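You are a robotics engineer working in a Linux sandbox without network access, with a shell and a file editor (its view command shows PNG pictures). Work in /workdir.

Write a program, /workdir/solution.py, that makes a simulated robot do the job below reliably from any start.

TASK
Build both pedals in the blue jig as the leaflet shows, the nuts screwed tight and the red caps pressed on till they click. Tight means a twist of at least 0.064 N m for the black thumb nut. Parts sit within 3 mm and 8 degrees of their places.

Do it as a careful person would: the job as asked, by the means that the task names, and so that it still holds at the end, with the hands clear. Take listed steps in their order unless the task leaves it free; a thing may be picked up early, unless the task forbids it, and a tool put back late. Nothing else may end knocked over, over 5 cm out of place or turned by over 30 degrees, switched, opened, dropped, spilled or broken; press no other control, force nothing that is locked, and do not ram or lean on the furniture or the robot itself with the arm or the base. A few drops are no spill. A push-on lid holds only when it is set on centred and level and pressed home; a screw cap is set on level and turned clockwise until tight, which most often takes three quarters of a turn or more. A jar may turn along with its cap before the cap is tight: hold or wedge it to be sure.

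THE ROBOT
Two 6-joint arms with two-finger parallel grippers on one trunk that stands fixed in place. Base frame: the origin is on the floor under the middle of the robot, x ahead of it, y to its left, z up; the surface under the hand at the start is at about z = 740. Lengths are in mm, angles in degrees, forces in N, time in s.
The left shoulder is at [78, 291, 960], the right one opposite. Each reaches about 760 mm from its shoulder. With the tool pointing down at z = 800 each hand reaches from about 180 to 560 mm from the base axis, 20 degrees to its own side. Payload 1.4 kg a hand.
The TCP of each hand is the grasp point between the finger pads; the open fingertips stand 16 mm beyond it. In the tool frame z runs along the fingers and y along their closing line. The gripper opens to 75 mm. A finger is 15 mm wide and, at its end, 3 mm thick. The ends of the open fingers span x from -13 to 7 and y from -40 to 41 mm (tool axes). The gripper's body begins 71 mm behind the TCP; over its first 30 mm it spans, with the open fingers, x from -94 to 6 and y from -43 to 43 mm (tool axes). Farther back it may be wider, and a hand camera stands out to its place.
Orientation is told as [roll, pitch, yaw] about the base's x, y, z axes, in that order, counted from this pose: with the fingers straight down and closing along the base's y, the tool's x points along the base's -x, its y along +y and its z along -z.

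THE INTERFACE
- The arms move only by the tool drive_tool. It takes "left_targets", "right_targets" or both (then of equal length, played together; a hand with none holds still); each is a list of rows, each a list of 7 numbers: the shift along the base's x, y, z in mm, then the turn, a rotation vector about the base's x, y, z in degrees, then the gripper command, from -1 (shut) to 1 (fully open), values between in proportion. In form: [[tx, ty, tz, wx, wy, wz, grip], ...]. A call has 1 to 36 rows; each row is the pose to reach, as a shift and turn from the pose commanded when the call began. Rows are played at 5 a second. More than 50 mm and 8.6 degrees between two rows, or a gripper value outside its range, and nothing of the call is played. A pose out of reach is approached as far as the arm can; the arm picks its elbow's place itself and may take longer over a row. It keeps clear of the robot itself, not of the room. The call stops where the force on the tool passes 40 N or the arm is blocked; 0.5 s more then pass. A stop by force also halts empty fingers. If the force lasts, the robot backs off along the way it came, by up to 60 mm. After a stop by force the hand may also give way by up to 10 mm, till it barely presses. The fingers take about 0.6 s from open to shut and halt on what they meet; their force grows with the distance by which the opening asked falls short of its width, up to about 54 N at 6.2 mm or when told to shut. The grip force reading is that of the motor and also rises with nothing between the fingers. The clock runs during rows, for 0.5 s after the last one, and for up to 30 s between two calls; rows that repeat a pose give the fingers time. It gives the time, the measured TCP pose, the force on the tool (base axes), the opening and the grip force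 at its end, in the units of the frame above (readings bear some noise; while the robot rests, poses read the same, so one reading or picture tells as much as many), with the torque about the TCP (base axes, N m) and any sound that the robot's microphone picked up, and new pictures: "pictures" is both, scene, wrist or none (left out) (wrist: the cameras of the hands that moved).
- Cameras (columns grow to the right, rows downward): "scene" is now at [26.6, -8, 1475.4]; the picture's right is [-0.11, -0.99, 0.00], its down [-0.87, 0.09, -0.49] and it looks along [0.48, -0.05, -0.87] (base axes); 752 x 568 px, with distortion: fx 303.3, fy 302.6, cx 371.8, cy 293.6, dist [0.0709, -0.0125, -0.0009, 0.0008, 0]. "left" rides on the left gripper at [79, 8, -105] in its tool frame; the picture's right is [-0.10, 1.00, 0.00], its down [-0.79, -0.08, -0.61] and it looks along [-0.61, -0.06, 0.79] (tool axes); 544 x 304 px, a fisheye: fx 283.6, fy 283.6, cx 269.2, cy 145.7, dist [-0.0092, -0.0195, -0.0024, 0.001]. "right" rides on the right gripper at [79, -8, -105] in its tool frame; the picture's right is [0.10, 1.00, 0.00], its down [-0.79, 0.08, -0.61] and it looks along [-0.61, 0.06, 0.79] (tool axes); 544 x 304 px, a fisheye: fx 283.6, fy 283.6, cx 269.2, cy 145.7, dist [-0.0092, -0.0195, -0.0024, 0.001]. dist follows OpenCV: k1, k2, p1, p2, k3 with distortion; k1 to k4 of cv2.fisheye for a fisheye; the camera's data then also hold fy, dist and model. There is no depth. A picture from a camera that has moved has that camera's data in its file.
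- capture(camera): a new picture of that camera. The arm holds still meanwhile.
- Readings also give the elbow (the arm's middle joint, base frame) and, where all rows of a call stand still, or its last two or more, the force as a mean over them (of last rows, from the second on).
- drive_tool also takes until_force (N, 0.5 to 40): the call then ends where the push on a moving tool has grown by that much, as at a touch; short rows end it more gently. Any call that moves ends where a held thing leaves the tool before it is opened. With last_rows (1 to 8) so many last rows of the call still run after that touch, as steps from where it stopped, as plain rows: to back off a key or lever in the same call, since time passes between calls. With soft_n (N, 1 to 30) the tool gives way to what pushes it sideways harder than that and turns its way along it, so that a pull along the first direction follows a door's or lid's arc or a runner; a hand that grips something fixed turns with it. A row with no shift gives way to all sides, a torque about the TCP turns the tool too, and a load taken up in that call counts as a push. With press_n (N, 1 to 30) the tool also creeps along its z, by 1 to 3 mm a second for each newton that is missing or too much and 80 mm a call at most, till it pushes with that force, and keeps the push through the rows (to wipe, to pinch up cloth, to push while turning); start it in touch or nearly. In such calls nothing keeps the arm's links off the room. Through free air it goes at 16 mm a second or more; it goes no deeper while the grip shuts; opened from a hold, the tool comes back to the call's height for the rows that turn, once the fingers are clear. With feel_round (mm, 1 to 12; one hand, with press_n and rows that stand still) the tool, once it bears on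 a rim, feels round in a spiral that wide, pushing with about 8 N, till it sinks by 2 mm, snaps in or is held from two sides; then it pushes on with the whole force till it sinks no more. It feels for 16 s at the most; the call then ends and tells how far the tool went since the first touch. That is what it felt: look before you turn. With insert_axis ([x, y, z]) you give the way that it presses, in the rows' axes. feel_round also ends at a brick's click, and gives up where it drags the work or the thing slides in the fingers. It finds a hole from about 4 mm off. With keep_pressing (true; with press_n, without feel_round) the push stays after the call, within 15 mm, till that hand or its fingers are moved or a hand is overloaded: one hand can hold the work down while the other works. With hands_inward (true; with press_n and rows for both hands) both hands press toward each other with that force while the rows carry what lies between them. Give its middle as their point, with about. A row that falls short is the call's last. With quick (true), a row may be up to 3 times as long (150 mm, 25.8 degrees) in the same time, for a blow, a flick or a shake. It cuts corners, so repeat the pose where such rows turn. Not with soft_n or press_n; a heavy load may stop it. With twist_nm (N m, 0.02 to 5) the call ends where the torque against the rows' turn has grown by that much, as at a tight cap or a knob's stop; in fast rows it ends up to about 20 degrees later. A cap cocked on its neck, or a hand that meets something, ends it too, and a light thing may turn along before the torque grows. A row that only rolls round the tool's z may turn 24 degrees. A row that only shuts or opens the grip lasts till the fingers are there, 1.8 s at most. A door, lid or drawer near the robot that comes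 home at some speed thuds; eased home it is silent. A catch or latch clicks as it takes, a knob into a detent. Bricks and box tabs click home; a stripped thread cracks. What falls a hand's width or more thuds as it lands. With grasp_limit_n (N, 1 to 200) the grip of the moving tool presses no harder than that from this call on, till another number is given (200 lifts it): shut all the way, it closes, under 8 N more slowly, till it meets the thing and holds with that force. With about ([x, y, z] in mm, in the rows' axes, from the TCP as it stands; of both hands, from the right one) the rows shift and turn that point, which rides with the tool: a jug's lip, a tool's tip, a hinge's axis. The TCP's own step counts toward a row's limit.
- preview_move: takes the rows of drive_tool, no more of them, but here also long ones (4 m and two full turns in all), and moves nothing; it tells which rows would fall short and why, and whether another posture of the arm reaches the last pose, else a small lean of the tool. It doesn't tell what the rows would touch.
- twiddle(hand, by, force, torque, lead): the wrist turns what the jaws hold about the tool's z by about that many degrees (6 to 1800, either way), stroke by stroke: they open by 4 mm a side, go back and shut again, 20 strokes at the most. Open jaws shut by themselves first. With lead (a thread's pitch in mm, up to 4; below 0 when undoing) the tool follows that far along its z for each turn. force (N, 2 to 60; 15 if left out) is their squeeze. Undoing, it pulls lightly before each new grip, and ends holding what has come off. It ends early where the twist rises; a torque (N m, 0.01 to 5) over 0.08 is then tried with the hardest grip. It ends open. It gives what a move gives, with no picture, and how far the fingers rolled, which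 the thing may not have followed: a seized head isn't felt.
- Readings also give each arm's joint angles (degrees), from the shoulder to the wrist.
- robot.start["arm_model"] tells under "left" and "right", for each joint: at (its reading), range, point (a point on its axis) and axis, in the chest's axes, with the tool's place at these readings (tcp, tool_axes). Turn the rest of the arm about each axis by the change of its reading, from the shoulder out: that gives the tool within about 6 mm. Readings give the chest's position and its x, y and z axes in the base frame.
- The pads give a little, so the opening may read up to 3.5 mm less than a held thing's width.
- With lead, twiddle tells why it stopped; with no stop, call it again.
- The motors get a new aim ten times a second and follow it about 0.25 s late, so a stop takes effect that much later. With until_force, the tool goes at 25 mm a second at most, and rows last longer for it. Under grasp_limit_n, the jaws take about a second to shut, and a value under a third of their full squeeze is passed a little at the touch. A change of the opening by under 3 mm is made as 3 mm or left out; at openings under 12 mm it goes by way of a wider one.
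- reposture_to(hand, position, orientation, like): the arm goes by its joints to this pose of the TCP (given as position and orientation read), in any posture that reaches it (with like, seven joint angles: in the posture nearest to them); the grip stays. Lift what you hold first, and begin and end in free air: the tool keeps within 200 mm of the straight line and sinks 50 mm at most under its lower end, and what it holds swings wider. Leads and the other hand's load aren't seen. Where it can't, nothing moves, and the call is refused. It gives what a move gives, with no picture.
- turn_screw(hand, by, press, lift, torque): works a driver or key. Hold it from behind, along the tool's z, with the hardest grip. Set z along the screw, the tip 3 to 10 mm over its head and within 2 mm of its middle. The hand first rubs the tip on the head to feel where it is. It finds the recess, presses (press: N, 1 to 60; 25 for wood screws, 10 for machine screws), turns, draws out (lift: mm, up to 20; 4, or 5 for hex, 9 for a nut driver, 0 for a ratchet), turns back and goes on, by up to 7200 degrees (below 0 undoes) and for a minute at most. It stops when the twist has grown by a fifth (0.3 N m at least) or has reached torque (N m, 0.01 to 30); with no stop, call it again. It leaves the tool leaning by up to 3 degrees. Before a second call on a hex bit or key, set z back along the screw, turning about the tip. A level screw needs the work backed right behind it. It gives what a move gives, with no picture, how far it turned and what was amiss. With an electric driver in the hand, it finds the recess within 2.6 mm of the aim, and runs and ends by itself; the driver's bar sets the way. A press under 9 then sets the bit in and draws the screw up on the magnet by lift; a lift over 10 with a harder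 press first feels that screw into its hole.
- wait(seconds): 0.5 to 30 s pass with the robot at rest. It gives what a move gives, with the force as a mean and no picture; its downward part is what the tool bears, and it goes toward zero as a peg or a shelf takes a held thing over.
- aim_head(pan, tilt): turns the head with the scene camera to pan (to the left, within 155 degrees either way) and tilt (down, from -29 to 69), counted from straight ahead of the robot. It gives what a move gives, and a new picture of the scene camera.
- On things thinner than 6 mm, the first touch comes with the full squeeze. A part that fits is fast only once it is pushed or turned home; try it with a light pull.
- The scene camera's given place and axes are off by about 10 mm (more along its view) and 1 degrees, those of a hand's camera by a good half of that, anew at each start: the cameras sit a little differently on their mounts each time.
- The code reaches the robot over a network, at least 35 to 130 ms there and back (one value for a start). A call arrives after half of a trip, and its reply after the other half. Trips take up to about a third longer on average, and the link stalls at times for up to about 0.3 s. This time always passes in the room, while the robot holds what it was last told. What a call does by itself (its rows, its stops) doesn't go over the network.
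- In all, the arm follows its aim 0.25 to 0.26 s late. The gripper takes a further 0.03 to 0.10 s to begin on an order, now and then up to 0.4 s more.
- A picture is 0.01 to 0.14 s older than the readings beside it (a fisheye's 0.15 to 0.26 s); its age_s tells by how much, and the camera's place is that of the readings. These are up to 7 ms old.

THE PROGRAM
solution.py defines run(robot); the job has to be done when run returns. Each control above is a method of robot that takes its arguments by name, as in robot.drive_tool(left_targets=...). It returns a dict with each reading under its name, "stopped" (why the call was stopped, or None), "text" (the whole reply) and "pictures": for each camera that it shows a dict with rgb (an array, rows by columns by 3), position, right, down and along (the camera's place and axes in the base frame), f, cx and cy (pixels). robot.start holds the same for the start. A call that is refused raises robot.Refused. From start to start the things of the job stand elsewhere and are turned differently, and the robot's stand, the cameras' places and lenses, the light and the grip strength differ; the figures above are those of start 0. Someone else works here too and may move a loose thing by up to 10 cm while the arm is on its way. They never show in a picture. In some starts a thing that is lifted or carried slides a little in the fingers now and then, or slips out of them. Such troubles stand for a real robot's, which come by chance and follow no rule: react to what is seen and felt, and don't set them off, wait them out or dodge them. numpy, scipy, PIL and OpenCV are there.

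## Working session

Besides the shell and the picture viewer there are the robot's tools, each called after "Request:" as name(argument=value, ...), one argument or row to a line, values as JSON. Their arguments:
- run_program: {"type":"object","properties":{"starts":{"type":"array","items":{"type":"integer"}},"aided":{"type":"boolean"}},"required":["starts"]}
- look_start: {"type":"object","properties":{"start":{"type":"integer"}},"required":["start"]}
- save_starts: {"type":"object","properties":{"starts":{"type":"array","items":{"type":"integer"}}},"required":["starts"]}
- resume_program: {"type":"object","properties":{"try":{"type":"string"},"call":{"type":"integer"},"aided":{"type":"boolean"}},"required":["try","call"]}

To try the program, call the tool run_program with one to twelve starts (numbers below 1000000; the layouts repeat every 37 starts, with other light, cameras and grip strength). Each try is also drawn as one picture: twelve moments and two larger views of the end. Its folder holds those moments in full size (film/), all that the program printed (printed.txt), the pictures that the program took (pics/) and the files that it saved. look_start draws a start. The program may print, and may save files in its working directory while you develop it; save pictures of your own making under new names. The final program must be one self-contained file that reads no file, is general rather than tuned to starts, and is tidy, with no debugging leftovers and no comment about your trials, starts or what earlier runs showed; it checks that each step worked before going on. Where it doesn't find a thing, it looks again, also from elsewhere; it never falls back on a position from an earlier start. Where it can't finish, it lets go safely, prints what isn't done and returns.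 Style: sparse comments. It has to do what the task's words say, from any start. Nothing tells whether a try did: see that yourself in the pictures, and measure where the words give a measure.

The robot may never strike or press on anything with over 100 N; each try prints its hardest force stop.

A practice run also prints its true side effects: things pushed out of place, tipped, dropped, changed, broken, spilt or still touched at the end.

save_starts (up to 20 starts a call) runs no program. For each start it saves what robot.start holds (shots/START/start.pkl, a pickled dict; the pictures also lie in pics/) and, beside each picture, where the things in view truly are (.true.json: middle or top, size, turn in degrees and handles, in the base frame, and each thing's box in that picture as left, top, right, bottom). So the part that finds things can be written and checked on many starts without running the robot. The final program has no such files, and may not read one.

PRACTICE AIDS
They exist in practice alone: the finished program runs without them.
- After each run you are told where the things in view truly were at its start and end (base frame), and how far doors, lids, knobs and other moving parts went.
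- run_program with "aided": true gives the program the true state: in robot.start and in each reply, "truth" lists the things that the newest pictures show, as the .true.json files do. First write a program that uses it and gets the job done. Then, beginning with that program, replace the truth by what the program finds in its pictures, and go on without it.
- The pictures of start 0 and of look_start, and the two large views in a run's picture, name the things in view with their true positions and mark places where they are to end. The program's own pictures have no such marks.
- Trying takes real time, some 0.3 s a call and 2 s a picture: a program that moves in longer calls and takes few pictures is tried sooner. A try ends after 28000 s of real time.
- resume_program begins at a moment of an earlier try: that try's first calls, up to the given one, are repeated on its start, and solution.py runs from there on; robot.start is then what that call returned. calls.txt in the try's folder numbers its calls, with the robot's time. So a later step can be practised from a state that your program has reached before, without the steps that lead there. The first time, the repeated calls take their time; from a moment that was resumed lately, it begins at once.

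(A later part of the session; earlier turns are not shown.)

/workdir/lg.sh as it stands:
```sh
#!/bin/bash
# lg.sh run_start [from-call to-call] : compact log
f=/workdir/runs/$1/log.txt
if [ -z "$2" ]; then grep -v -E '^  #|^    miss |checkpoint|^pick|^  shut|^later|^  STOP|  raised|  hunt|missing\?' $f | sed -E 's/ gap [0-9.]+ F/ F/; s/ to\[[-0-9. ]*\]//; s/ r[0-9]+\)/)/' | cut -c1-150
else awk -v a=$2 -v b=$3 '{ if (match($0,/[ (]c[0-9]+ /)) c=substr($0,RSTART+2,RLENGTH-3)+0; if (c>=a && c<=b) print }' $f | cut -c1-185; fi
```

Request:
run_program(
  starts=[122,114,136,144,113,130,119,133],
)

```text
start 122: the program ran to its end; ended at 1382 s after 727 calls; force stops 0; side effects: none; picture: runs/027_start122/film.png
truly, at the start (base frame, mm): pedal spindle middle [485.0, 305.0, 814.0], turned -90.0 degrees; green shaft seal middle [382.0, 180.0, 764.0], turned -90.0 degrees; large pedal bearing middle [382.0, 70.0, 765.0], turned -90.0 degrees; pedal body middle [663.0, 45.0, 753.0], turned 86.0 degrees; small pedal bearing middle [382.0, 235.0, 765.0], turned -90.0 degrees; brass bush middle [382.0, 125.0, 766.0], turned -90.0 degrees; amber reflector middle [470.0, 190.0, 782.0], turned -90.0 degrees; amber reflector middle [470.0, 245.0, 782.0], turned -90.0 degrees; pedal spindle middle [485.0, -255.0, 814.0], turned -90.0 degrees; green shaft seal middle [382.0, -130.0, 764.0], turned -90.0 degrees; large pedal bearing middle [382.0, -20.0, 765.0], turned -90.0 degrees; pedal body middle [402.0, -306.0, 780.0], turned 180.0 degrees; small pedal bearing middle [382.0, -185.0, 765.0], turned -90.0 degrees; brass bush middle [382.0, -75.0, 766.0], turned -90.0 degrees; amber reflector middle [470.0, -140.0, 782.0], turned -90.0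 degrees; amber reflector middle [470.0, -195.0, 782.0], turned -90.0 degrees
truly, at the end (base frame, mm): green shaft seal middle [532.0, 89.0, 778.0], turned -107.0 degrees; pedal body middle [532.0, 89.0, 820.0], turned 90.0 degrees; amber reflector middle [532.0, 52.0, 824.0], turned -90.0 degrees; amber reflector middle [532.0, 126.0, 824.0], turned -90.0 degrees; pedal spindle middle [532.0, -39.0, 816.0], turned -93.0 degrees; green shaft seal middle [533.0, -39.0, 778.0], turned -107.0 degrees; pedal body middle [532.0, -39.0, 820.0], turned -91.0 degrees; amber reflector middle [533.0, -2.0, 824.0], turned -91.0 degrees; amber reflector middle [532.0, -76.0, 824.0], turned -91.0 degrees; red dust cap middle [532.0, 89.0, 870.0], turned 6.0 degrees; red dust cap middle [532.0, -39.0, 870.0], turned -154.0 degrees; folded red jersey middle [455.0, -475.0, 771.0], turned -89.0 degrees; folded red jersey middle [465.0, -471.0, 750.0], turned -91.0 degrees; new bearing middle [588.0, 513.0, 762.0], turned -90.0 degrees
Both pedals are built.

start 114: the program ran to its end; ended at 857 s after 530 calls; force stops 0; side effects: none; picture: runs/027_start114/film.png
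truly, at the start (base frame, mm): pedal spindle middle [485.0, 255.0, 814.0], turned -90.0 degrees; green shaft seal middle [382.0, 130.0, 764.0], turned -90.0 degrees; large pedal bearing middle [382.0, 20.0, 765.0], turned -90.0 degrees; pedal body middle [646.0, 9.0, 753.0], turned -92.0 degrees; small pedal bearing middle [382.0, 185.0, 765.0], turned -90.0 degrees; brass bush middle [382.0, 75.0, 766.0], turned -90.0 degrees; amber reflector middle [470.0, 140.0, 782.0], turned -90.0 degrees; amber reflector middle [470.0, 195.0, 782.0], turned -90.0 degrees; pedal spindle middle [485.0, -305.0, 814.0], turned -90.0 degrees; green shaft seal middle [382.0, -180.0, 764.0], turned -90.0 degrees; large pedal bearing middle [382.0, -70.0, 765.0], turned -90.0 degrees; pedal body middle [314.0, -67.0, 780.0], turned -106.0 degrees; small pedal bearing middle [382.0, -235.0, 765.0], turned -90.0 degrees; brass bush middle [382.0, -125.0, 766.0], turned -90.0 degrees; amber reflector middle [470.0, -190.0, 782.0], turned -90.0 degrees; amber reflector middle [470.0, -245.0, 782.0], turned -90.0 degrees
truly, at the end (base frame, mm): pedal spindle middle [531.0, 36.0, 816.0], turned -150.0 degrees; green shaft seal middle [531.0, 36.0, 778.0], turned -164.0 degrees; pedal body middle [531.0, 36.0, 820.0], turned -90.0 degrees; small pedal bearing middle [531.0, 36.0, 857.0], turned -125.0 degrees; brass bush middle [531.0, 36.0, 864.0], turned -133.0 degrees; amber reflector middle [470.0, 139.0, 782.0], turned -90.0 degrees; amber reflector middle [470.0, 194.0, 782.0], turned -90.0 degrees; pedal spindle middle [449.0, -106.0, 771.0], turned -142.0 degrees; green shaft seal middle [418.0, -86.0, 764.0], turned -149.0 degrees; pedal body middle [454.0, -109.0, 773.0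], turned -122.0 degrees; brass bush middle [491.0, -133.0, 781.0], turned -111.0 degrees; amber reflector middle [469.0, -191.0, 782.0], turned -90.0 degrees; amber reflector middle [469.0, -246.0, 782.0], turned -90.0 degrees; black thumb nut middle [382.0, 239.0, 767.0], turned -90.0 degrees; red dust cap middle [465.0, 99.0, 766.0], turned 45.0 degrees; black thumb nut middle [501.0, -140.0, 784.0], turned 53.0 degrees
Trying again: the nut does not get tight
Trying again: the right hand did not get through: None
Trying again: the right hand did not get through: None
Trying again: the right hand did not get through: None
Trying again: the right hand did not get through: None
Giving up: the right hand did not get through: None
Stopped: a step failed 6 times
Not fitted: nut, nut, reflector, reflector, reflector, reflector, cap, cap

start 136: the program ran to its end; ended at 1730 s after 889 calls; force stops 0; side effects: none; picture: runs/027_start136/film.png
truly, at the start (base frame, mm): pedal spindle middle [535.0, 305.0, 814.0], turned -90.0 degrees; green shaft seal middle [432.0, 180.0, 764.0], turned -90.0 degrees; large pedal bearing middle [432.0, 70.0, 765.0], turned -90.0 degrees; pedal body middle [670.0, 208.0, 783.0], turned 151.0 degrees; small pedal bearing middle [432.0, 235.0, 765.0], turned -90.0 degrees; brass bush middle [432.0, 125.0, 766.0], turned -90.0 degrees; amber reflector middle [520.0, 190.0, 782.0], turned -90.0 degrees; amber reflector middle [520.0, 245.0, 782.0], turned -90.0 degrees; pedal spindle middle [535.0, -255.0, 814.0], turned -90.0 degrees; green shaft seal middle [432.0, -130.0, 764.0], turned -90.0 degrees; large pedal bearing middle [432.0, -20.0, 765.0], turned -90.0 degrees; pedal body middle [702.0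, -142.0, 753.0], turned -85.0 degrees; small pedal bearing middle [432.0, -185.0, 765.0], turned -90.0 degrees; brass bush middle [432.0, -75.0, 766.0], turned -90.0 degrees; amber reflector middle [520.0, -140.0, 782.0], turned -90.0 degrees; amber reflector middle [520.0, -195.0, 782.0], turned -90.0 degrees
truly, at the end (base frame, mm): green shaft seal middle [582.0, 89.0, 778.0], turned -163.0 degrees; pedal body middle [582.0, 89.0, 820.0], turned 90.0 degrees; amber reflector middle [582.0, 52.0, 824.0], turned -90.0 degrees; amber reflector middle [582.0, 126.0, 824.0], turned -90.0 degrees; pedal spindle middle [582.0, -39.0, 816.0], turned -92.0 degrees; green shaft seal middle [582.0, -39.0, 778.0], turned -101.0 degrees; pedal body middle [582.0, -39.0, 820.0], turned -89.0 degrees; amber reflector middle [582.0, -2.0, 824.0], turned -89.0 degrees; amber reflector middle [583.0, -76.0, 824.0], turned -89.0 degrees; red dust cap middle [582.0, 89.0, 870.0], turned 130.0 degrees; red dust cap middle [582.0, -39.0, 870.0], turned 5.0 degrees; folded red jersey middle [505.0, -474.0, 771.0], turned -89.0 degrees; folded red jersey middle [515.0, -470.0, 750.0], turned -91.0 degrees
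Trying again: the board is not where it was
Trying again: the board is not where it was
Trying again: the left hand did not get through: None
Both pedals are built.

start 144: the program ran to its end; ended at 1414 s after 753 calls; force stops 0; side effects: none; picture: runs/027_start144/film.png
truly, at the start (base frame, mm): pedal spindle middle [535.0, 255.0, 814.0], turned -90.0 degrees; green shaft seal middle [432.0, 130.0, 764.0], turned -90.0 degrees; large pedal bearing middle [432.0, 20.0, 765.0], turned -90.0 degrees; pedal body middle [615.0, 237.0, 792.0], turned 113.0 degrees; small pedal bearing middle [432.0, 185.0, 765.0], turned -90.0 degrees; brass bush middle [432.0, 75.0, 766.0], turned -90.0 degrees; amber reflector middle [520.0, 140.0, 782.0], turned -90.0 degrees; amber reflector middle [520.0, 195.0, 782.0], turned -90.0 degrees; pedal spindle middle [535.0, -305.0, 814.0], turned -90.0 degrees; green shaft seal middle [432.0, -180.0, 764.0], turned -90.0 degrees; large pedal bearing middle [432.0, -70.0, 765.0], turned -90.0 degrees; pedal body middle [695.0, -189.0, 756.0], turned -46.0 degrees; small pedal bearing middle [432.0, -235.0, 765.0], turned -90.0 degrees; brass bush middle [432.0, -125.0, 766.0], turned -90.0 degrees; amber reflector middle [520.0, -190.0, 782.0], turned -90.0 degrees; amber reflector middle [520.0, -245.0, 782.0], turned -90.0 degrees
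truly, at the end (base frame, mm): green shaft seal middle [582.0, 39.0, 778.0], turned -165.0 degrees; pedal body middle [583.0, 39.0, 820.0], turned 91.0 degrees; amber reflector middle [583.0, 2.0, 824.0], turned -89.0 degrees; amber reflector middle [582.0, 77.0, 824.0], turned -89.0 degrees; pedal spindle middle [582.0, -89.0, 816.0], turned -91.0 degrees; green shaft seal middle [583.0, -88.0, 778.0], turned -107.0 degrees; pedal body middle [582.0, -89.0, 820.0], turned -89.0 degrees; amber reflector middle [582.0, -52.0, 824.0], turned -87.0 degrees; amber reflector middle [583.0, -125.0, 824.0], turned -89.0 degrees; red dust cap middle [583.0, 39.0, 870.0], turned -152.0 degrees; red dust cap middle [582.0, -89.0, 870.0], turned -173.0 degrees; folded red jersey middle [505.0, -525.0, 771.0], turned -89.0 degrees; folded red jersey middle [515.0, -521.0, 750.0], turned -91.0 degrees; new bearing middle [638.0, 463.0, 762.0], turned -90.0 degrees
Both pedals are built.

start 113: the program ran to its end; ended at 1709 s after 932 calls; force stops 0; side effects: none; picture: runs/027_start113/film.png
truly, at the start (base frame, mm): pedal spindle middle [535.0, 355.0, 814.0], turned -90.0 degrees; green shaft seal middle [432.0, 230.0, 764.0], turned -90.0 degrees; large pedal bearing middle [432.0, 120.0, 765.0], turned -90.0 degrees; pedal body middle [711.0, 370.0, 754.0], turned -90.0 degrees; small pedal bearing middle [432.0, 285.0, 765.0], turned -90.0 degrees; brass bush middle [432.0, 175.0, 766.0], turned -90.0 degrees; amber reflector middle [520.0, 240.0, 782.0], turned -90.0 degrees; amber reflector middle [520.0, 295.0, 782.0], turned -90.0 degrees; pedal spindle middle [535.0, -205.0, 814.0], turned -90.0 degrees; green shaft seal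 middle [432.0, -80.0, 764.0], turned -90.0 degrees; large pedal bearing middle [432.0, 30.0, 765.0], turned -90.0 degrees; pedal body middle [360.0, -174.0, 780.0], turned 70.0 degrees; small pedal bearing middle [432.0, -135.0, 765.0], turned -90.0 degrees; brass bush middle [432.0, -25.0, 766.0], turned -90.0 degrees; amber reflector middle [520.0, -90.0, 782.0], turned -90.0 degrees; amber reflector middle [520.0, -145.0, 782.0], turned -90.0 degrees
truly, at the end (base frame, mm): green shaft seal middle [583.0, 139.0, 778.0], turned -163.0 degrees; pedal body middle [582.0, 139.0, 820.0], turned -89.0 degrees; amber reflector middle [583.0, 102.0, 824.0], turned -89.0 degrees; amber reflector middle [582.0, 176.0, 824.0], turned -89.0 degrees; pedal spindle middle [582.0, 11.0, 816.0], turned -91.0 degrees; green shaft seal middle [583.0, 11.0, 778.0], turned -78.0 degrees; pedal body middle [582.0, 11.0, 820.0], turned 90.0 degrees; amber reflector middle [582.0, 48.0, 824.0], turned -90.0 degrees; amber reflector middle [583.0, -26.0, 824.0], turned -90.0 degrees; red dust cap middle [582.0, 139.0, 870.0], turned 180.0 degrees; red dust cap middle [582.0, 11.0, 870.0], turned 91.0 degrees; folded red jersey middle [505.0, -424.0, 771.0], turned -89.0 degrees; folded red jersey middle [515.0, -420.0, 750.0], turned -91.0 degrees
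Trying again: the fingers did not get the body
Trying again: the body does not go on
Both pedals are built.

start 130: the program ran to its end; ended at 1908 s after 969 calls; force stops 0; side effects: none; picture: runs/027_start130/film.png
truly, at the start (base frame, mm): pedal spindle middle [485.0, 305.0, 814.0], turned -90.0 degrees; green shaft seal middle [382.0, 180.0, 764.0], turned -90.0 degrees; large pedal bearing middle [382.0, 70.0, 765.0], turned -90.0 degrees; pedal body middle [597.0, 175.0, 792.0], turned 90.0 degrees; small pedal bearing middle [382.0, 235.0, 765.0], turned -90.0 degrees; brass bush middle [382.0, 125.0, 766.0], turned -90.0 degrees; amber reflector middle [470.0, 190.0, 782.0], turned -90.0 degrees; amber reflector middle [470.0, 245.0, 782.0], turned -90.0 degrees; pedal spindle middle [485.0, -255.0, 814.0], turned -90.0 degrees; green shaft seal middle [382.0, -130.0, 764.0], turned -90.0 degrees; large pedal bearing middle [382.0, -20.0, 765.0], turned -90.0 degrees; pedal body middle [437.0, -14.0, 792.0], turned -109.0 degrees; small pedal bearing middle [382.0, -185.0, 765.0], turned -90.0 degrees; brass bush middle [382.0, -75.0, 766.0], turned -90.0 degrees; amber reflector middle [470.0, -140.0, 782.0], turned -90.0 degrees; amber reflector middle [470.0, -195.0, 782.0], turned -90.0 degrees
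truly, at the end (base frame, mm): green shaft seal middle [532.0, 89.0, 778.0], turned -163.0 degrees; pedal body middle [532.0, 90.0, 820.0], turned 90.0 degrees; amber reflector middle [532.0, 53.0, 824.0], turned -90.0 degrees; amber reflector middle [532.0, 126.0, 824.0], turned -91.0 degrees; pedal spindle middle [532.0, -39.0, 816.0], turned -92.0 degrees; green shaft seal middle [532.0, -39.0, 778.0], turned -107.0 degrees; pedal body middle [532.0, -39.0, 820.0], turned -90.0 degrees; amber reflector middle [531.0, -2.0, 824.0], turned -87.0 degrees; amber reflector middle [532.0, -76.0, 824.0], turned -89.0 degrees; red dust cap middle [532.0, 90.0, 870.0], turned -58.0 degrees; red dust cap middle [532.0, -39.0, 870.0], turned 161.0 degrees; folded red jersey middle [455.0, -475.0, 771.0], turned -89.0 degrees; folded red jersey middle [465.0, -470.0, 750.0], turned -91.0 degrees; new bearing middle [588.0, 513.0, 762.0], turned -90.0 degrees
Trying again: the nut does not get tight
Trying again: a nut is not to be found
Trying again: a nut is not to be found
Both pedals are built.

start 119: the program ran to its end; ended at 1455 s after 771 calls; force stops 0; side effects: none; picture: runs/027_start119/film.png
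truly, at the start (base frame, mm): pedal spindle middle [485.0, 205.0, 814.0], turned -90.0 degrees; green shaft seal middle [382.0, 80.0, 764.0], turned -90.0 degrees; large pedal bearing middle [382.0, -30.0, 765.0], turned -90.0 degrees; pedal body middle [646.0, 153.0, 756.0], turned 122.0 degrees; small pedal bearing middle [382.0, 135.0, 765.0], turned -90.0 degrees; brass bush middle [382.0, 25.0, 766.0], turned -90.0 degrees; amber reflector middle [470.0, 90.0, 782.0], turned -90.0 degrees; amber reflector middle [470.0, 145.0, 782.0], turned -90.0 degrees; pedal spindle middle [485.0, -355.0, 814.0], turned -90.0 degrees; green shaft seal middle [382.0, -230.0, 764.0], turned -90.0 degrees; large pedal bearing middle [382.0, -120.0, 765.0], turned -90.0 degrees; pedal body middle [498.0, -415.0, 780.0], turned -17.0 degrees; small pedal bearing middle [382.0, -285.0, 765.0], turned -90.0 degrees; brass bush middle [382.0, -175.0, 766.0], turned -90.0 degrees; amber reflector middle [470.0, -240.0, 782.0], turned -90.0 degrees; amber reflector middle [470.0, -295.0, 782.0], turned -90.0 degrees
truly, at the end (base frame, mm): green shaft seal middle [532.0, -11.0, 778.0], turned -167.0 degrees; pedal body middle [532.0, -11.0, 820.0], turned 90.0 degrees; amber reflector middle [533.0, -48.0, 824.0], turned -90.0 degrees; amber reflector middle [532.0, 26.0, 824.0], turned -89.0 degrees; pedal spindle middle [532.0, -139.0, 816.0], turned -93.0 degrees; green shaft seal middle [532.0, -139.0, 778.0], turned -18.0 degrees; pedal body middle [532.0, -139.0, 820.0], turned 90.0 degrees; amber reflector middle [533.0, -102.0, 824.0], turned -91.0 degrees; amber reflector middle [532.0, -176.0, 824.0], turned -90.0 degrees; red dust cap middle [532.0, -11.0, 870.0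], turned 75.0 degrees; red dust cap middle [532.0, -139.0, 870.0], turned -20.0 degrees; folded red jersey middle [455.0, -575.0, 771.0], turned -89.0 degrees; folded red jersey middle [465.0, -571.0, 750.0], turned -91.0 degrees; new bearing middle [588.0, 413.0, 762.0], turned -90.0 degrees; pedal parts board middle [470.0, -75.0, 755.0], turned -90.0 degrees
Both pedals are built.

start 133: the program ran to its end; ended at 1379 s after 737 calls; force stops 0; side effects: none; picture: runs/027_start133/film.png
truly, at the start (base frame, mm): pedal spindle middle [535.0, 255.0, 814.0], turned -90.0 degrees; green shaft seal middle [432.0, 130.0, 764.0], turned -90.0 degrees; large pedal bearing middle [432.0, 20.0, 765.0], turned -90.0 degrees; pedal body middle [638.0, 249.0, 792.0], turned 32.0 degrees; small pedal bearing middle [432.0, 185.0, 765.0], turned -90.0 degrees; brass bush middle [432.0, 75.0, 766.0], turned -90.0 degrees; amber reflector middle [520.0, 140.0, 782.0], turned -90.0 degrees; amber reflector middle [520.0, 195.0, 782.0], turned -90.0 degrees; pedal spindle middle [535.0, -305.0, 814.0], turned -90.0 degrees; green shaft seal middle [432.0, -180.0, 764.0], turned -90.0 degrees; large pedal bearing middle [432.0, -70.0, 765.0], turned -90.0 degrees; pedal body middle [612.0, -240.0, 796.0], turned -90.0 degrees; small pedal bearing middle [432.0, -235.0, 765.0], turned -90.0 degrees; brass bush middle [432.0, -125.0, 766.0], turned -90.0 degrees; amber reflector middle [520.0, -190.0, 782.0], turned -90.0 degrees; amber reflector middle [520.0, -245.0, 782.0], turned -90.0 degrees
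truly, at the end (base frame, mm): pedal spindle middle [583.0, 39.0, 816.0], turned -153.0 degrees; green shaft seal middle [582.0, 39.0, 778.0], turned -168.0 degrees; pedal body middle [583.0, 39.0, 820.0], turned 90.0 degrees; amber reflector middle [582.0, 2.0, 824.0], turned -91.0 degrees; amber reflector middle [583.0, 75.0, 824.0], turned -90.0 degrees; pedal spindle middle [582.0, -89.0, 816.0], turned -93.0 degrees; green shaft seal middle [583.0, -89.0, 778.0], turned -109.0 degrees; pedal body middle [583.0, -89.0, 820.0], turned -91.0 degrees; amber reflector middle [583.0, -52.0, 824.0], turned -90.0 degrees; amber reflector middle [582.0, -126.0, 824.0], turned -90.0 degrees; red dust cap middle [582.0, 39.0, 871.0], turned 149.0 degrees; red dust cap middle [583.0, -89.0, 870.0], turned 176.0 degrees; folded red jersey middle [505.0, -524.0, 771.0], turned -89.0 degrees; folded red jersey middle [515.0, -520.0, 750.0], turned -91.0 degrees; new bearing middle [638.0, 463.0, 762.0], turned -90.0 degrees
Both pedals are built.
```

```bash
cd /workdir && ./lg.sh 027_start114 | tail -50
```

```text
  edge 22 at 17.6 [0.2 -0.4] F[0.1 -0.1 0.6] lag[0.3 0.0 1.4]
  lowered [-0.6 0.2 12.3] F[0.8 -1.1 0.9] lag[-0.2 0.9 0.7]
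  in seat small bearing [0.1 0.0 -0.3] 0.85 26 True
route bush l(0,30)(-45,30) g[0.0 4.0] d6 2.1  (c301 t582)
  edge 16 at 8.0 [-0.6 -0.5] F[2.6 -2.0 -0.2] lag[-0.5 0.4 -2.0]
  lowered [0.2 -0.6 5.5] F[4.6 -1.6 0.0] lag[0.2 -0.6 0.9]
  in seat bush [-0.1 -0.1 -0.3] 0.63 26 True
route bush r(0,30)(30,30) g[0.0 4.0] d6 2.2  (c320 t606)
  edge 16 at 10.1 [0.1 -0.1] F[-1.8 -0.8 0.1] lag[0.3 -0.2 0.0]
  lowered [0.3 -0.0 5.6] F[-0.5 -0.1 0.4] lag[0.4 -0.1 1.0]
  in seat bush [0.0 0.0 -0.3] 0.62 30 True
route nut r(15,30)(0,30) g[0.0 5.5] d3 1.6  (c338 t636)
  first stroke [64] [-24]
  edge 8 at 6.5 [1.3 0.8] F[2.1 0.3 5.8] lag[0.7 0.4 3.2]
  lowered [1.9 2.7 5.5] F[1.8 -0.3 5.0] lag[2.1 1.8 3.6]
  in seat nut [0.3 -0.1 6.0] 0.86 53 True
tighten right (0,40) 84 -36 (c361 t667)
  stroke h 7.8 firm 0 stopped 0 after 128 F[4.5 2.7 3.6] lag[0.9 -1.0 0.3] [-1.0 9.0 5.0]
  TEXT c371 stopped in row 5 (right hand): the held thing left the tool; the commanded pose is now the measured one
  stroke h 6.3 firm 0 stopped 0 after 8 F[-2.2 0.3 0.5] lag[0.0 0.0 0.0] [0.0]
TROUBLE the nut does not get tight (c373 t692)
  in seat nut [-0.0 0.5 11.0] 0.89 35 True
route nut r(45,28)(0,30) g[0.0 5.5] d3 1.2  (c376 t695)
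    SLID [0.1 -0.2 -0.3][0.1 -0.5 0.6] 0.56
  first stroke [64] [-24]
    SLID [0.1 0.0 1.9][-0.1 7.1 0.1] 0.70
  edge 8 at 20.7 [11.3 5.0] F[0.8 1.2 11.4] lag[9.4 9.5 13.4]
  edge 8 at 17.1 [13.2 6.6] F[0.7 4.3 11.6] lag[10.6 11.4 11.2]
  edge 8 at 16.8 [13.4 5.6] F[-2.3 2.3 11.6] lag[10.1 10.3 9.9]
  edge 8 at 16.1 [12.2 4.7] F[-1.1 2.9 14.0] lag[11.7 10.3 11.2]
    SLID [2.0 0.1 -1.3][-0.4 13.7 0.3] 0.57
  edge 8 at 17.4 [8.4 3.8] F[-0.6 2.2 13.7] lag[7.9 7.2 11.8]
    SLID [-0.1 0.0 -0.5][-0.2 -3.5 0.7] 0.80
  edge 8 at 16.9 [10.3 3.9] F[0.3 4.0 15.1] lag[10.0 8.5 11.0]
  edge 8 at 16.5 [11.3 4.2] F[-0.7 4.9 15.8] lag[9.8 7.8 10.5]
  edge 8 at 16.3 [9.6 2.6] F[1.4 4.6 16.9] lag[10.7 7.9 9.4]
  edge 8 at 15.1 [7.9 4.1] F[2.0 6.2 16.8] lag[7.8 7.0 9.1]
  edge 8 at 15.2 [8.7 0.1] F[1.3 4.8 19.3] lag[10.1 5.8 8.6]
    SLID [-1.3 -0.1 -1.4][0.2 -2.4 -1.5] 0.62
  edge 8 at 12.5 [11.9 1.3] F[3.6 7.3 17.7] lag[11.0 6.1 6.1]
    SLID [1.2 -0.1 -1.4][-0.5 -2.7 2.1] 0.64
  edge 8 at 5.1 [4.1 -3.0] F[4.8 6.2 13.9] lag[8.9 0.8 2.6]
  lowered [6.0 -2.4 2.5] F[4.7 4.7 11.9] lag[6.6 -1.6 0.8]
  in seat nut [0.0 0.0 0.0] 0.35 0 False
TROUBLE the right hand did not get through: None (c525 t847)
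TROUBLE the right hand did not get through: None (c526 t849)
TROUBLE the right hand did not get through: None (c527 t850)
TROUBLE the right hand did not get through: None (c528 t852)
TROUBLE the right hand did not get through: None (c529 t854)
END ['nut', 'nut', 'reflector', 'reflector', 'reflector', 'reflector', 'cap', 'cap'] (c530 t857)
```

View /workdir/runs/027_start114/film.png

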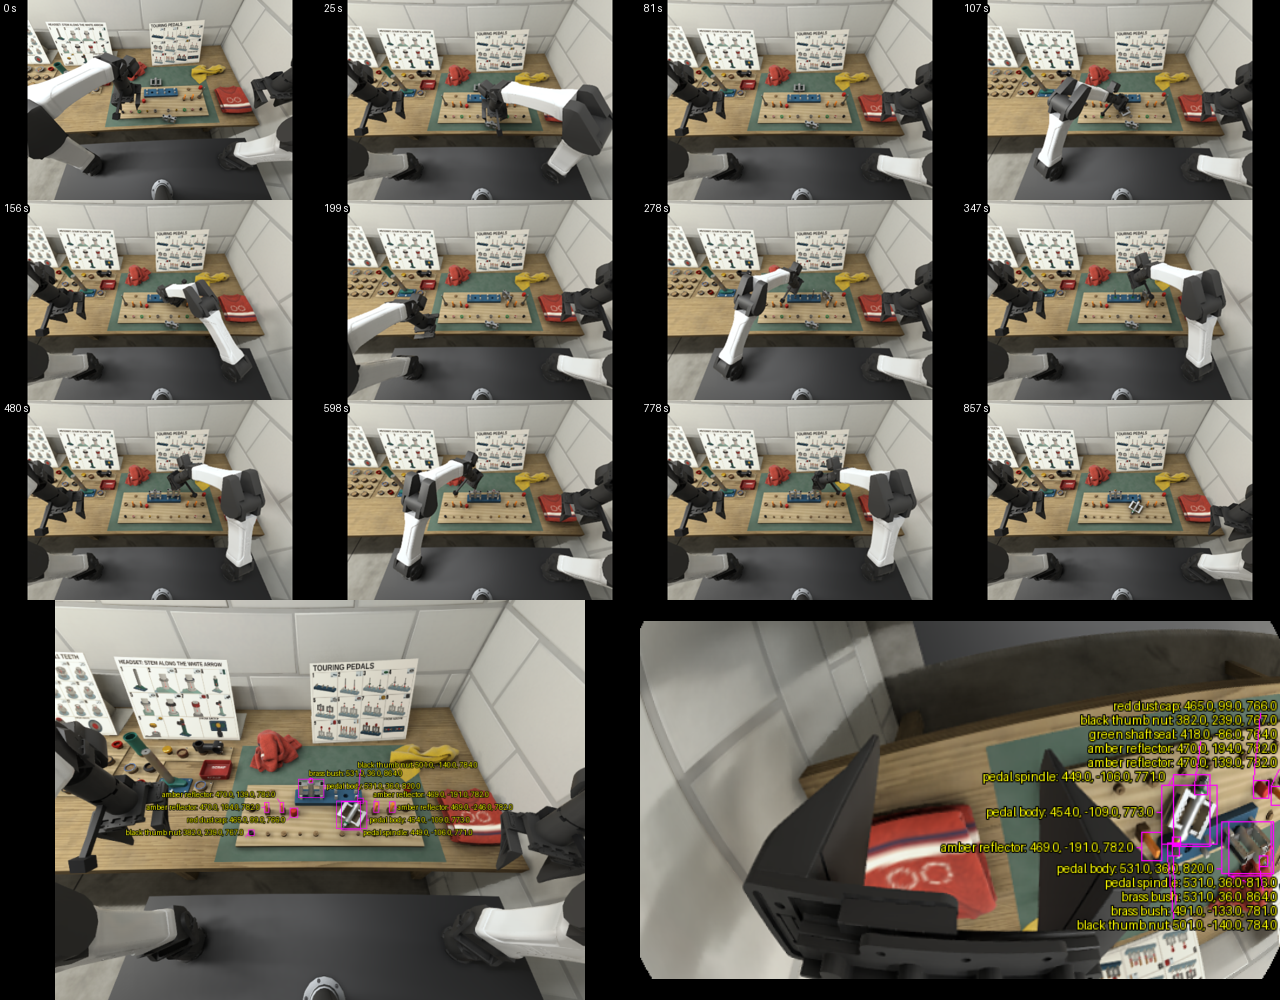

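```bash
cd /workdir && ./lg.sh 027_start114 338 400; grep -n -E "^ *3(6[5-9]|7[0-9]|8[0-9])" runs/027_start114/calls.txt | cut -c1-220 | head -30
```

```text
== checkpoint (c338 t636 r771) {'drive_tool': 470, 'aim_head': 4, 'capture': 187}
route nut r(15,30)(0,30) g[0.0 5.5] d3 to[149.8 -64.0] 1.6  (c338 t636 r772)
pick nut [0.0 -265.0 10.0] r(15,30)(0,30) g[0.0 5.5] d3 to[149.8 -64.0] (c338 t636 r772)
  #112 c340 r 835 0.83 e[0.1 1.5 -0.2][0.1 -0.0 -0.0] | nut 53 0.87 d[-0.0 0.2 0.0][-0.1 0.2 0.0]
  #113 c342 r 715 0.76 e[-0.5 0.7 -0.1][-0.0 0.1 0.0] | nut 54 0.82 d[0.1 -0.0 0.1][-0.1 0.4 -0.0]
    miss -0.2 0.7 -0.2 [0.3 -0.1 0.1] gap 25.2 F[-1.1 1.1 0.3] lag[0.6 0.1 0.1]
  shut gap 15.7 F[-1.1 0.0 2.2] lag[0.5 0.0 -0.3]
  #114 c345 r 807 0.83 e[0.0 0.6 -0.4][-0.1 0.0 0.0] | nut 39 0.75 d[-0.1 -0.1 -0.1][-0.2 2.3 0.4]
  first stroke [64] [-24]
  #115 c348 r 702 0.78 e[-0.0 -0.2 0.1][0.0 -0.0 -0.1] | nut 37 0.68 d[-0.2 0.0 0.2][0.2 0.0 -0.3] | body 170 0.71 d[-0.1 0.0 -0.0][-0.1 0.2 0.0]
    miss 0.2 -0.6 1.0 [0.1 -0.7 -0.2] gap 15.7 F[-0.6 0.3 0.9] lag[0.5 -0.3 0.9]
  #116 c350 r 699 0.79 e[-0.4 -0.3 -0.3][0.0 -0.0 -0.1] | nut 35 0.69 d[-0.0 -0.1 0.1][-0.1 -0.5 0.1] | body 173 0.63 d[-0.0 -0.1 -0.0][0.0 -0.0 -0.1]
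    miss 0.5 -0.7 -0.2 [0.5 -0.4 -0.2] gap 15.7 F[-2.8 -0.9 -0.2] lag[0.7 0.1 0.0]
  #117 c352 r 688 0.79 e[-0.3 -0.2 -0.1][0.0 -0.0 -0.0] | nut 36 0.75 d[0.0 0.0 -0.1][0.1 0.2 -0.2] | body 173 0.69 d[-0.0 -0.0 0.0][-0.0 0.0 0.0]
    miss -0.1 0.8 -1.1 [-0.2 0.0 0.2] gap 15.7 F[-3.5 -1.9 -0.5] lag[-0.1 1.0 -1.0]
  #118 c354 r 685 0.80 e[-0.4 0.1 -0.0][0.1 -0.0 0.0] | nut 37 0.70 d[0.1 0.2 -0.1][-0.1 0.5 0.2] | body 170 0.67 d[0.0 -0.0 0.0][0.1 -0.0 0.2]
    miss 0.1 0.8 -0.6 [-0.6 0.4 0.3] gap 15.7 F[-1.7 -0.3 -0.1] lag[0.2 0.4 -0.6]
  #119 c356 r 683 0.78 e[-0.8 -1.5 0.4][0.3 -0.2 -0.2] | nut 37 0.67 d[0.1 -0.3 -0.1][0.1 2.9 -0.0]
  edge 8 at 6.5 [1.3 0.8] gap 15.7 F[2.1 0.3 5.8] lag[0.7 0.4 3.2]
  lowered [1.9 2.7 5.5] gap 15.7 F[1.8 -0.3 5.0] lag[2.1 1.8 3.6]
  #120 c360 r 745 0.86 e[0.3 -1.4 -0.1][-0.2 -0.0 -0.1]
  in seat nut [0.3 -0.1 6.0] 0.86 53 True
tighten right (0,40) 84 -36 (c361 t667 r827)
  #121 c363 r 568 0.82 e[-8.8 -1.7 -7.2][-0.1 1.1 -0.1] | body 100 0.64 d[-0.0 -0.1 -0.0][0.0 -0.0 -0.6]
  #122 c365 r 558 0.83 e[3.2 1.0 4.3][0.5 -0.8 -0.2] | nut 52 0.32 d[-0.0 0.1 1.9][-0.4 0.1 -0.0] | body 119 0.06 d[0.3 0.1 0.0][-0.3 0.3 1.6]
  stroke h 7.8 firm 0 stopped 0 after 128 gap 15.1 F[4.5 2.7 3.6] lag[0.9 -1.0 0.3] [-1.0 9.0 5.0]
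  #123 c370 r 557 0.83 e[19.0 6.4 23.0][1.0 -3.3 0.0] | nut 53 0.64 d[-0.5 -0.2 -1.1][0.4 -0.6 0.0] | body 84 0.42 d[-0.2 -0.0 0.0][0.0 -0.4 -1.4]
  TEXT c371 stopped in row 5 (right hand): the held thing left the tool; the commanded pose is now the measured one
  STOP stopped in row 5 (right hand): the held thing left the tool; the commanded pose is now the measured one
  stroke h 6.3 firm 0 stopped 0 after 8 gap 0.0 F[-2.2 0.3 0.5] lag[0.0 0.0 0.0] [0.0]
  raised: the nut does not get tight
TROUBLE the nut does not get tight (c373 t692 r873)
  #124 c376 r 605 0.68 e[-2.5 1.0 -8.9][-0.9 0.5 0.0]
  in seat nut [-0.0 0.5 11.0] 0.89 35 True
route nut r(45,28)(0,30) g[0.0 5.5] d3 to[149.8 -64.0] 1.2  (c376 t695 r876)
pick nut [149.7 -63.3 126.6] r(45,28)(0,30) g[0.0 5.5] d3 to[149.8 -64.0] (c376 t695 r876)
  #125 c378 r 783 0.87 e[-1.7 -2.1 -6.2][0.3 0.0 0.0] | nut 51 0.67 d[-1.2 -1.8 -3.2][2.1 -0.8 0.0]
  #126 c380 r 900 0.87 e[0.5 -2.1 -2.3][0.1 -0.2 -0.2] | nut 51 0.61 d[0.1 0.0 -0.1][1.7 -1.1 0.0]
    miss -2.9 -1.6 1.4 [-2.0 1.7 -0.5] gap 24.9 F[-0.3 -0.2 1.3] lag[-3.2 -2.8 1.2]
  #127 c382 r 884 0.86 e[-0.5 0.2 -1.6][0.0 -0.1 -0.0] | nut 52 0.82 d[0.2 0.3 -1.0][-2.4 2.0 -0.1]
    miss -3.6 -0.1 -2.1 [2.2 -1.4 -0.1] gap 24.9 F[4.0 1.0 0.3] lag[-2.5 -1.1 -2.5]
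  #128 c384 r 895 0.86 e[-0.1 -1.0 -1.9][0.1 -0.0 -0.1] | nut 52 0.63 d[-0.2 -0.3 1.1][2.4 -2.0 0.1]
    miss -0.6 -0.3 -0.6 [-2.1 2.4 -0.4] gap 24.9 F[1.2 -0.3 1.2] lag[-1.2 -0.7 0.3]
  shut gap 15.7 F[1.5 0.5 0.8] lag[-0.9 -1.7 -0.7]
  #129 c387 r 897 0.89 e[-0.5 0.2 -2.4][0.0 0.0 0.1] | nut 36 0.40 d[-0.3 -0.1 -0.1][-0.1 -0.2 0.1]
    SLID [0.1 -0.2 -0.3][0.1 -0.5 0.6] 0.56
  first stroke [64] [-24]
  #130 c391 r 677 0.71 e[-2.4 1.3 -2.8][0.2 0.2 0.3] | nut 41 0.51 d[0.1 0.0 -0.5][-0.1 4.2 0.1] | body 142 0.05 d[-0.5 -0.1 -0.0][0.1 -0.7 -0.2]
    SLID [0.1 0.0 1.9][-0.1 7.1 0.1] 0.70
    miss 10.9 6.5 7.6 [-7.9 4.4 0.0] gap 15.7 F[-2.1 -0.6 6.8] lag[7.0 6.3 8.7]
  #131 c393 r 653 0.78 e[-11.3 -2.5 -16.0][0.1 1.8 0.1] | nut 42 0.46 d[-0.9 0.2 -1.2][-0.2 4.8 0.3] | body 119 0.03 d[0.2 0.3 0.0][-0.5 0.2 0.1]
    miss 10.6 10.4 5.9 [0.9 -1.2 1.4] gap 15.7 F[-3.9 0.1 6.4] lag[17.0 17.0 15.1]
  #132 c395 r 665 0.67 e[10.4 3.0 8.3][0.6 -0.7 -0.3] | nut 42 0.51 d[0.5 0.0 0.3][0.1 1.4 -0.2] | body 146 0.04 d[0.4 -0.2 0.0][0.3 0.7 -1.1]
    miss 4.9 1.7 3.7 [-1.4 0.6 -0.1] gap 15.4 F[3.0 1.3 1.1] lag[-6.6 -0.5 -4.7]
  #133 c397 r 631 0.79 e[0.2 0.1 4.1][-0.2 -0.4 -0.0] | nut 39 0.61 d[-0.5 -0.3 -0.2][-0.0 -2.5 0.3] | body 131 0.07 d[-0.1 -0.1 -0.0][0.2 -0.1 1.1]
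    miss 3.0 -0.7 6.9 [2.3 -1.6 -0.0] gap 15.4 F[4.7 1.4 6.6] lag[1.8 0.5 2.6]
  #134 c399 r 615 0.80 e[-1.1 2.6 3.0][0.3 -0.3 0.3] | nut 42 0.36 d[-0.4 0.2 0.0][0.2 -1.3 -0.7]
  edge 8 at 20.7 [11.3 5.0] gap 15.7 F[0.8 1.2 11.4] lag[9.4 9.5 13.4]
365:365 674.8 s capture
366:366 676.6 s drive_tool
367:367 682.4 s drive_tool
368:368 683.3 s drive_tool
369:369 687.3 s drive_tool
370:370 687.3 s capture
371:371 689.5 s drive_tool
372:372 690.7 s drive_tool
373:373 692.0 s drive_tool
374:374 694.1 s drive_tool
375:375 695.0 s drive_tool
376:376 695.1 s capture
377:377 697.2 s drive_tool
378:378 697.3 s capture
379:379 699.2 s drive_tool
380:380 699.2 s capture
381:381 700.6 s drive_tool
382:382 700.6 s capture
383:383 702.0 s drive_tool
384:384 702.0 s capture
385:385 704.4 s drive_tool
386:386 705.3 s drive_tool
387:387 705.4 s capture
388:388 707.2 s drive_tool
389:389 708.2 s drive_tool
```

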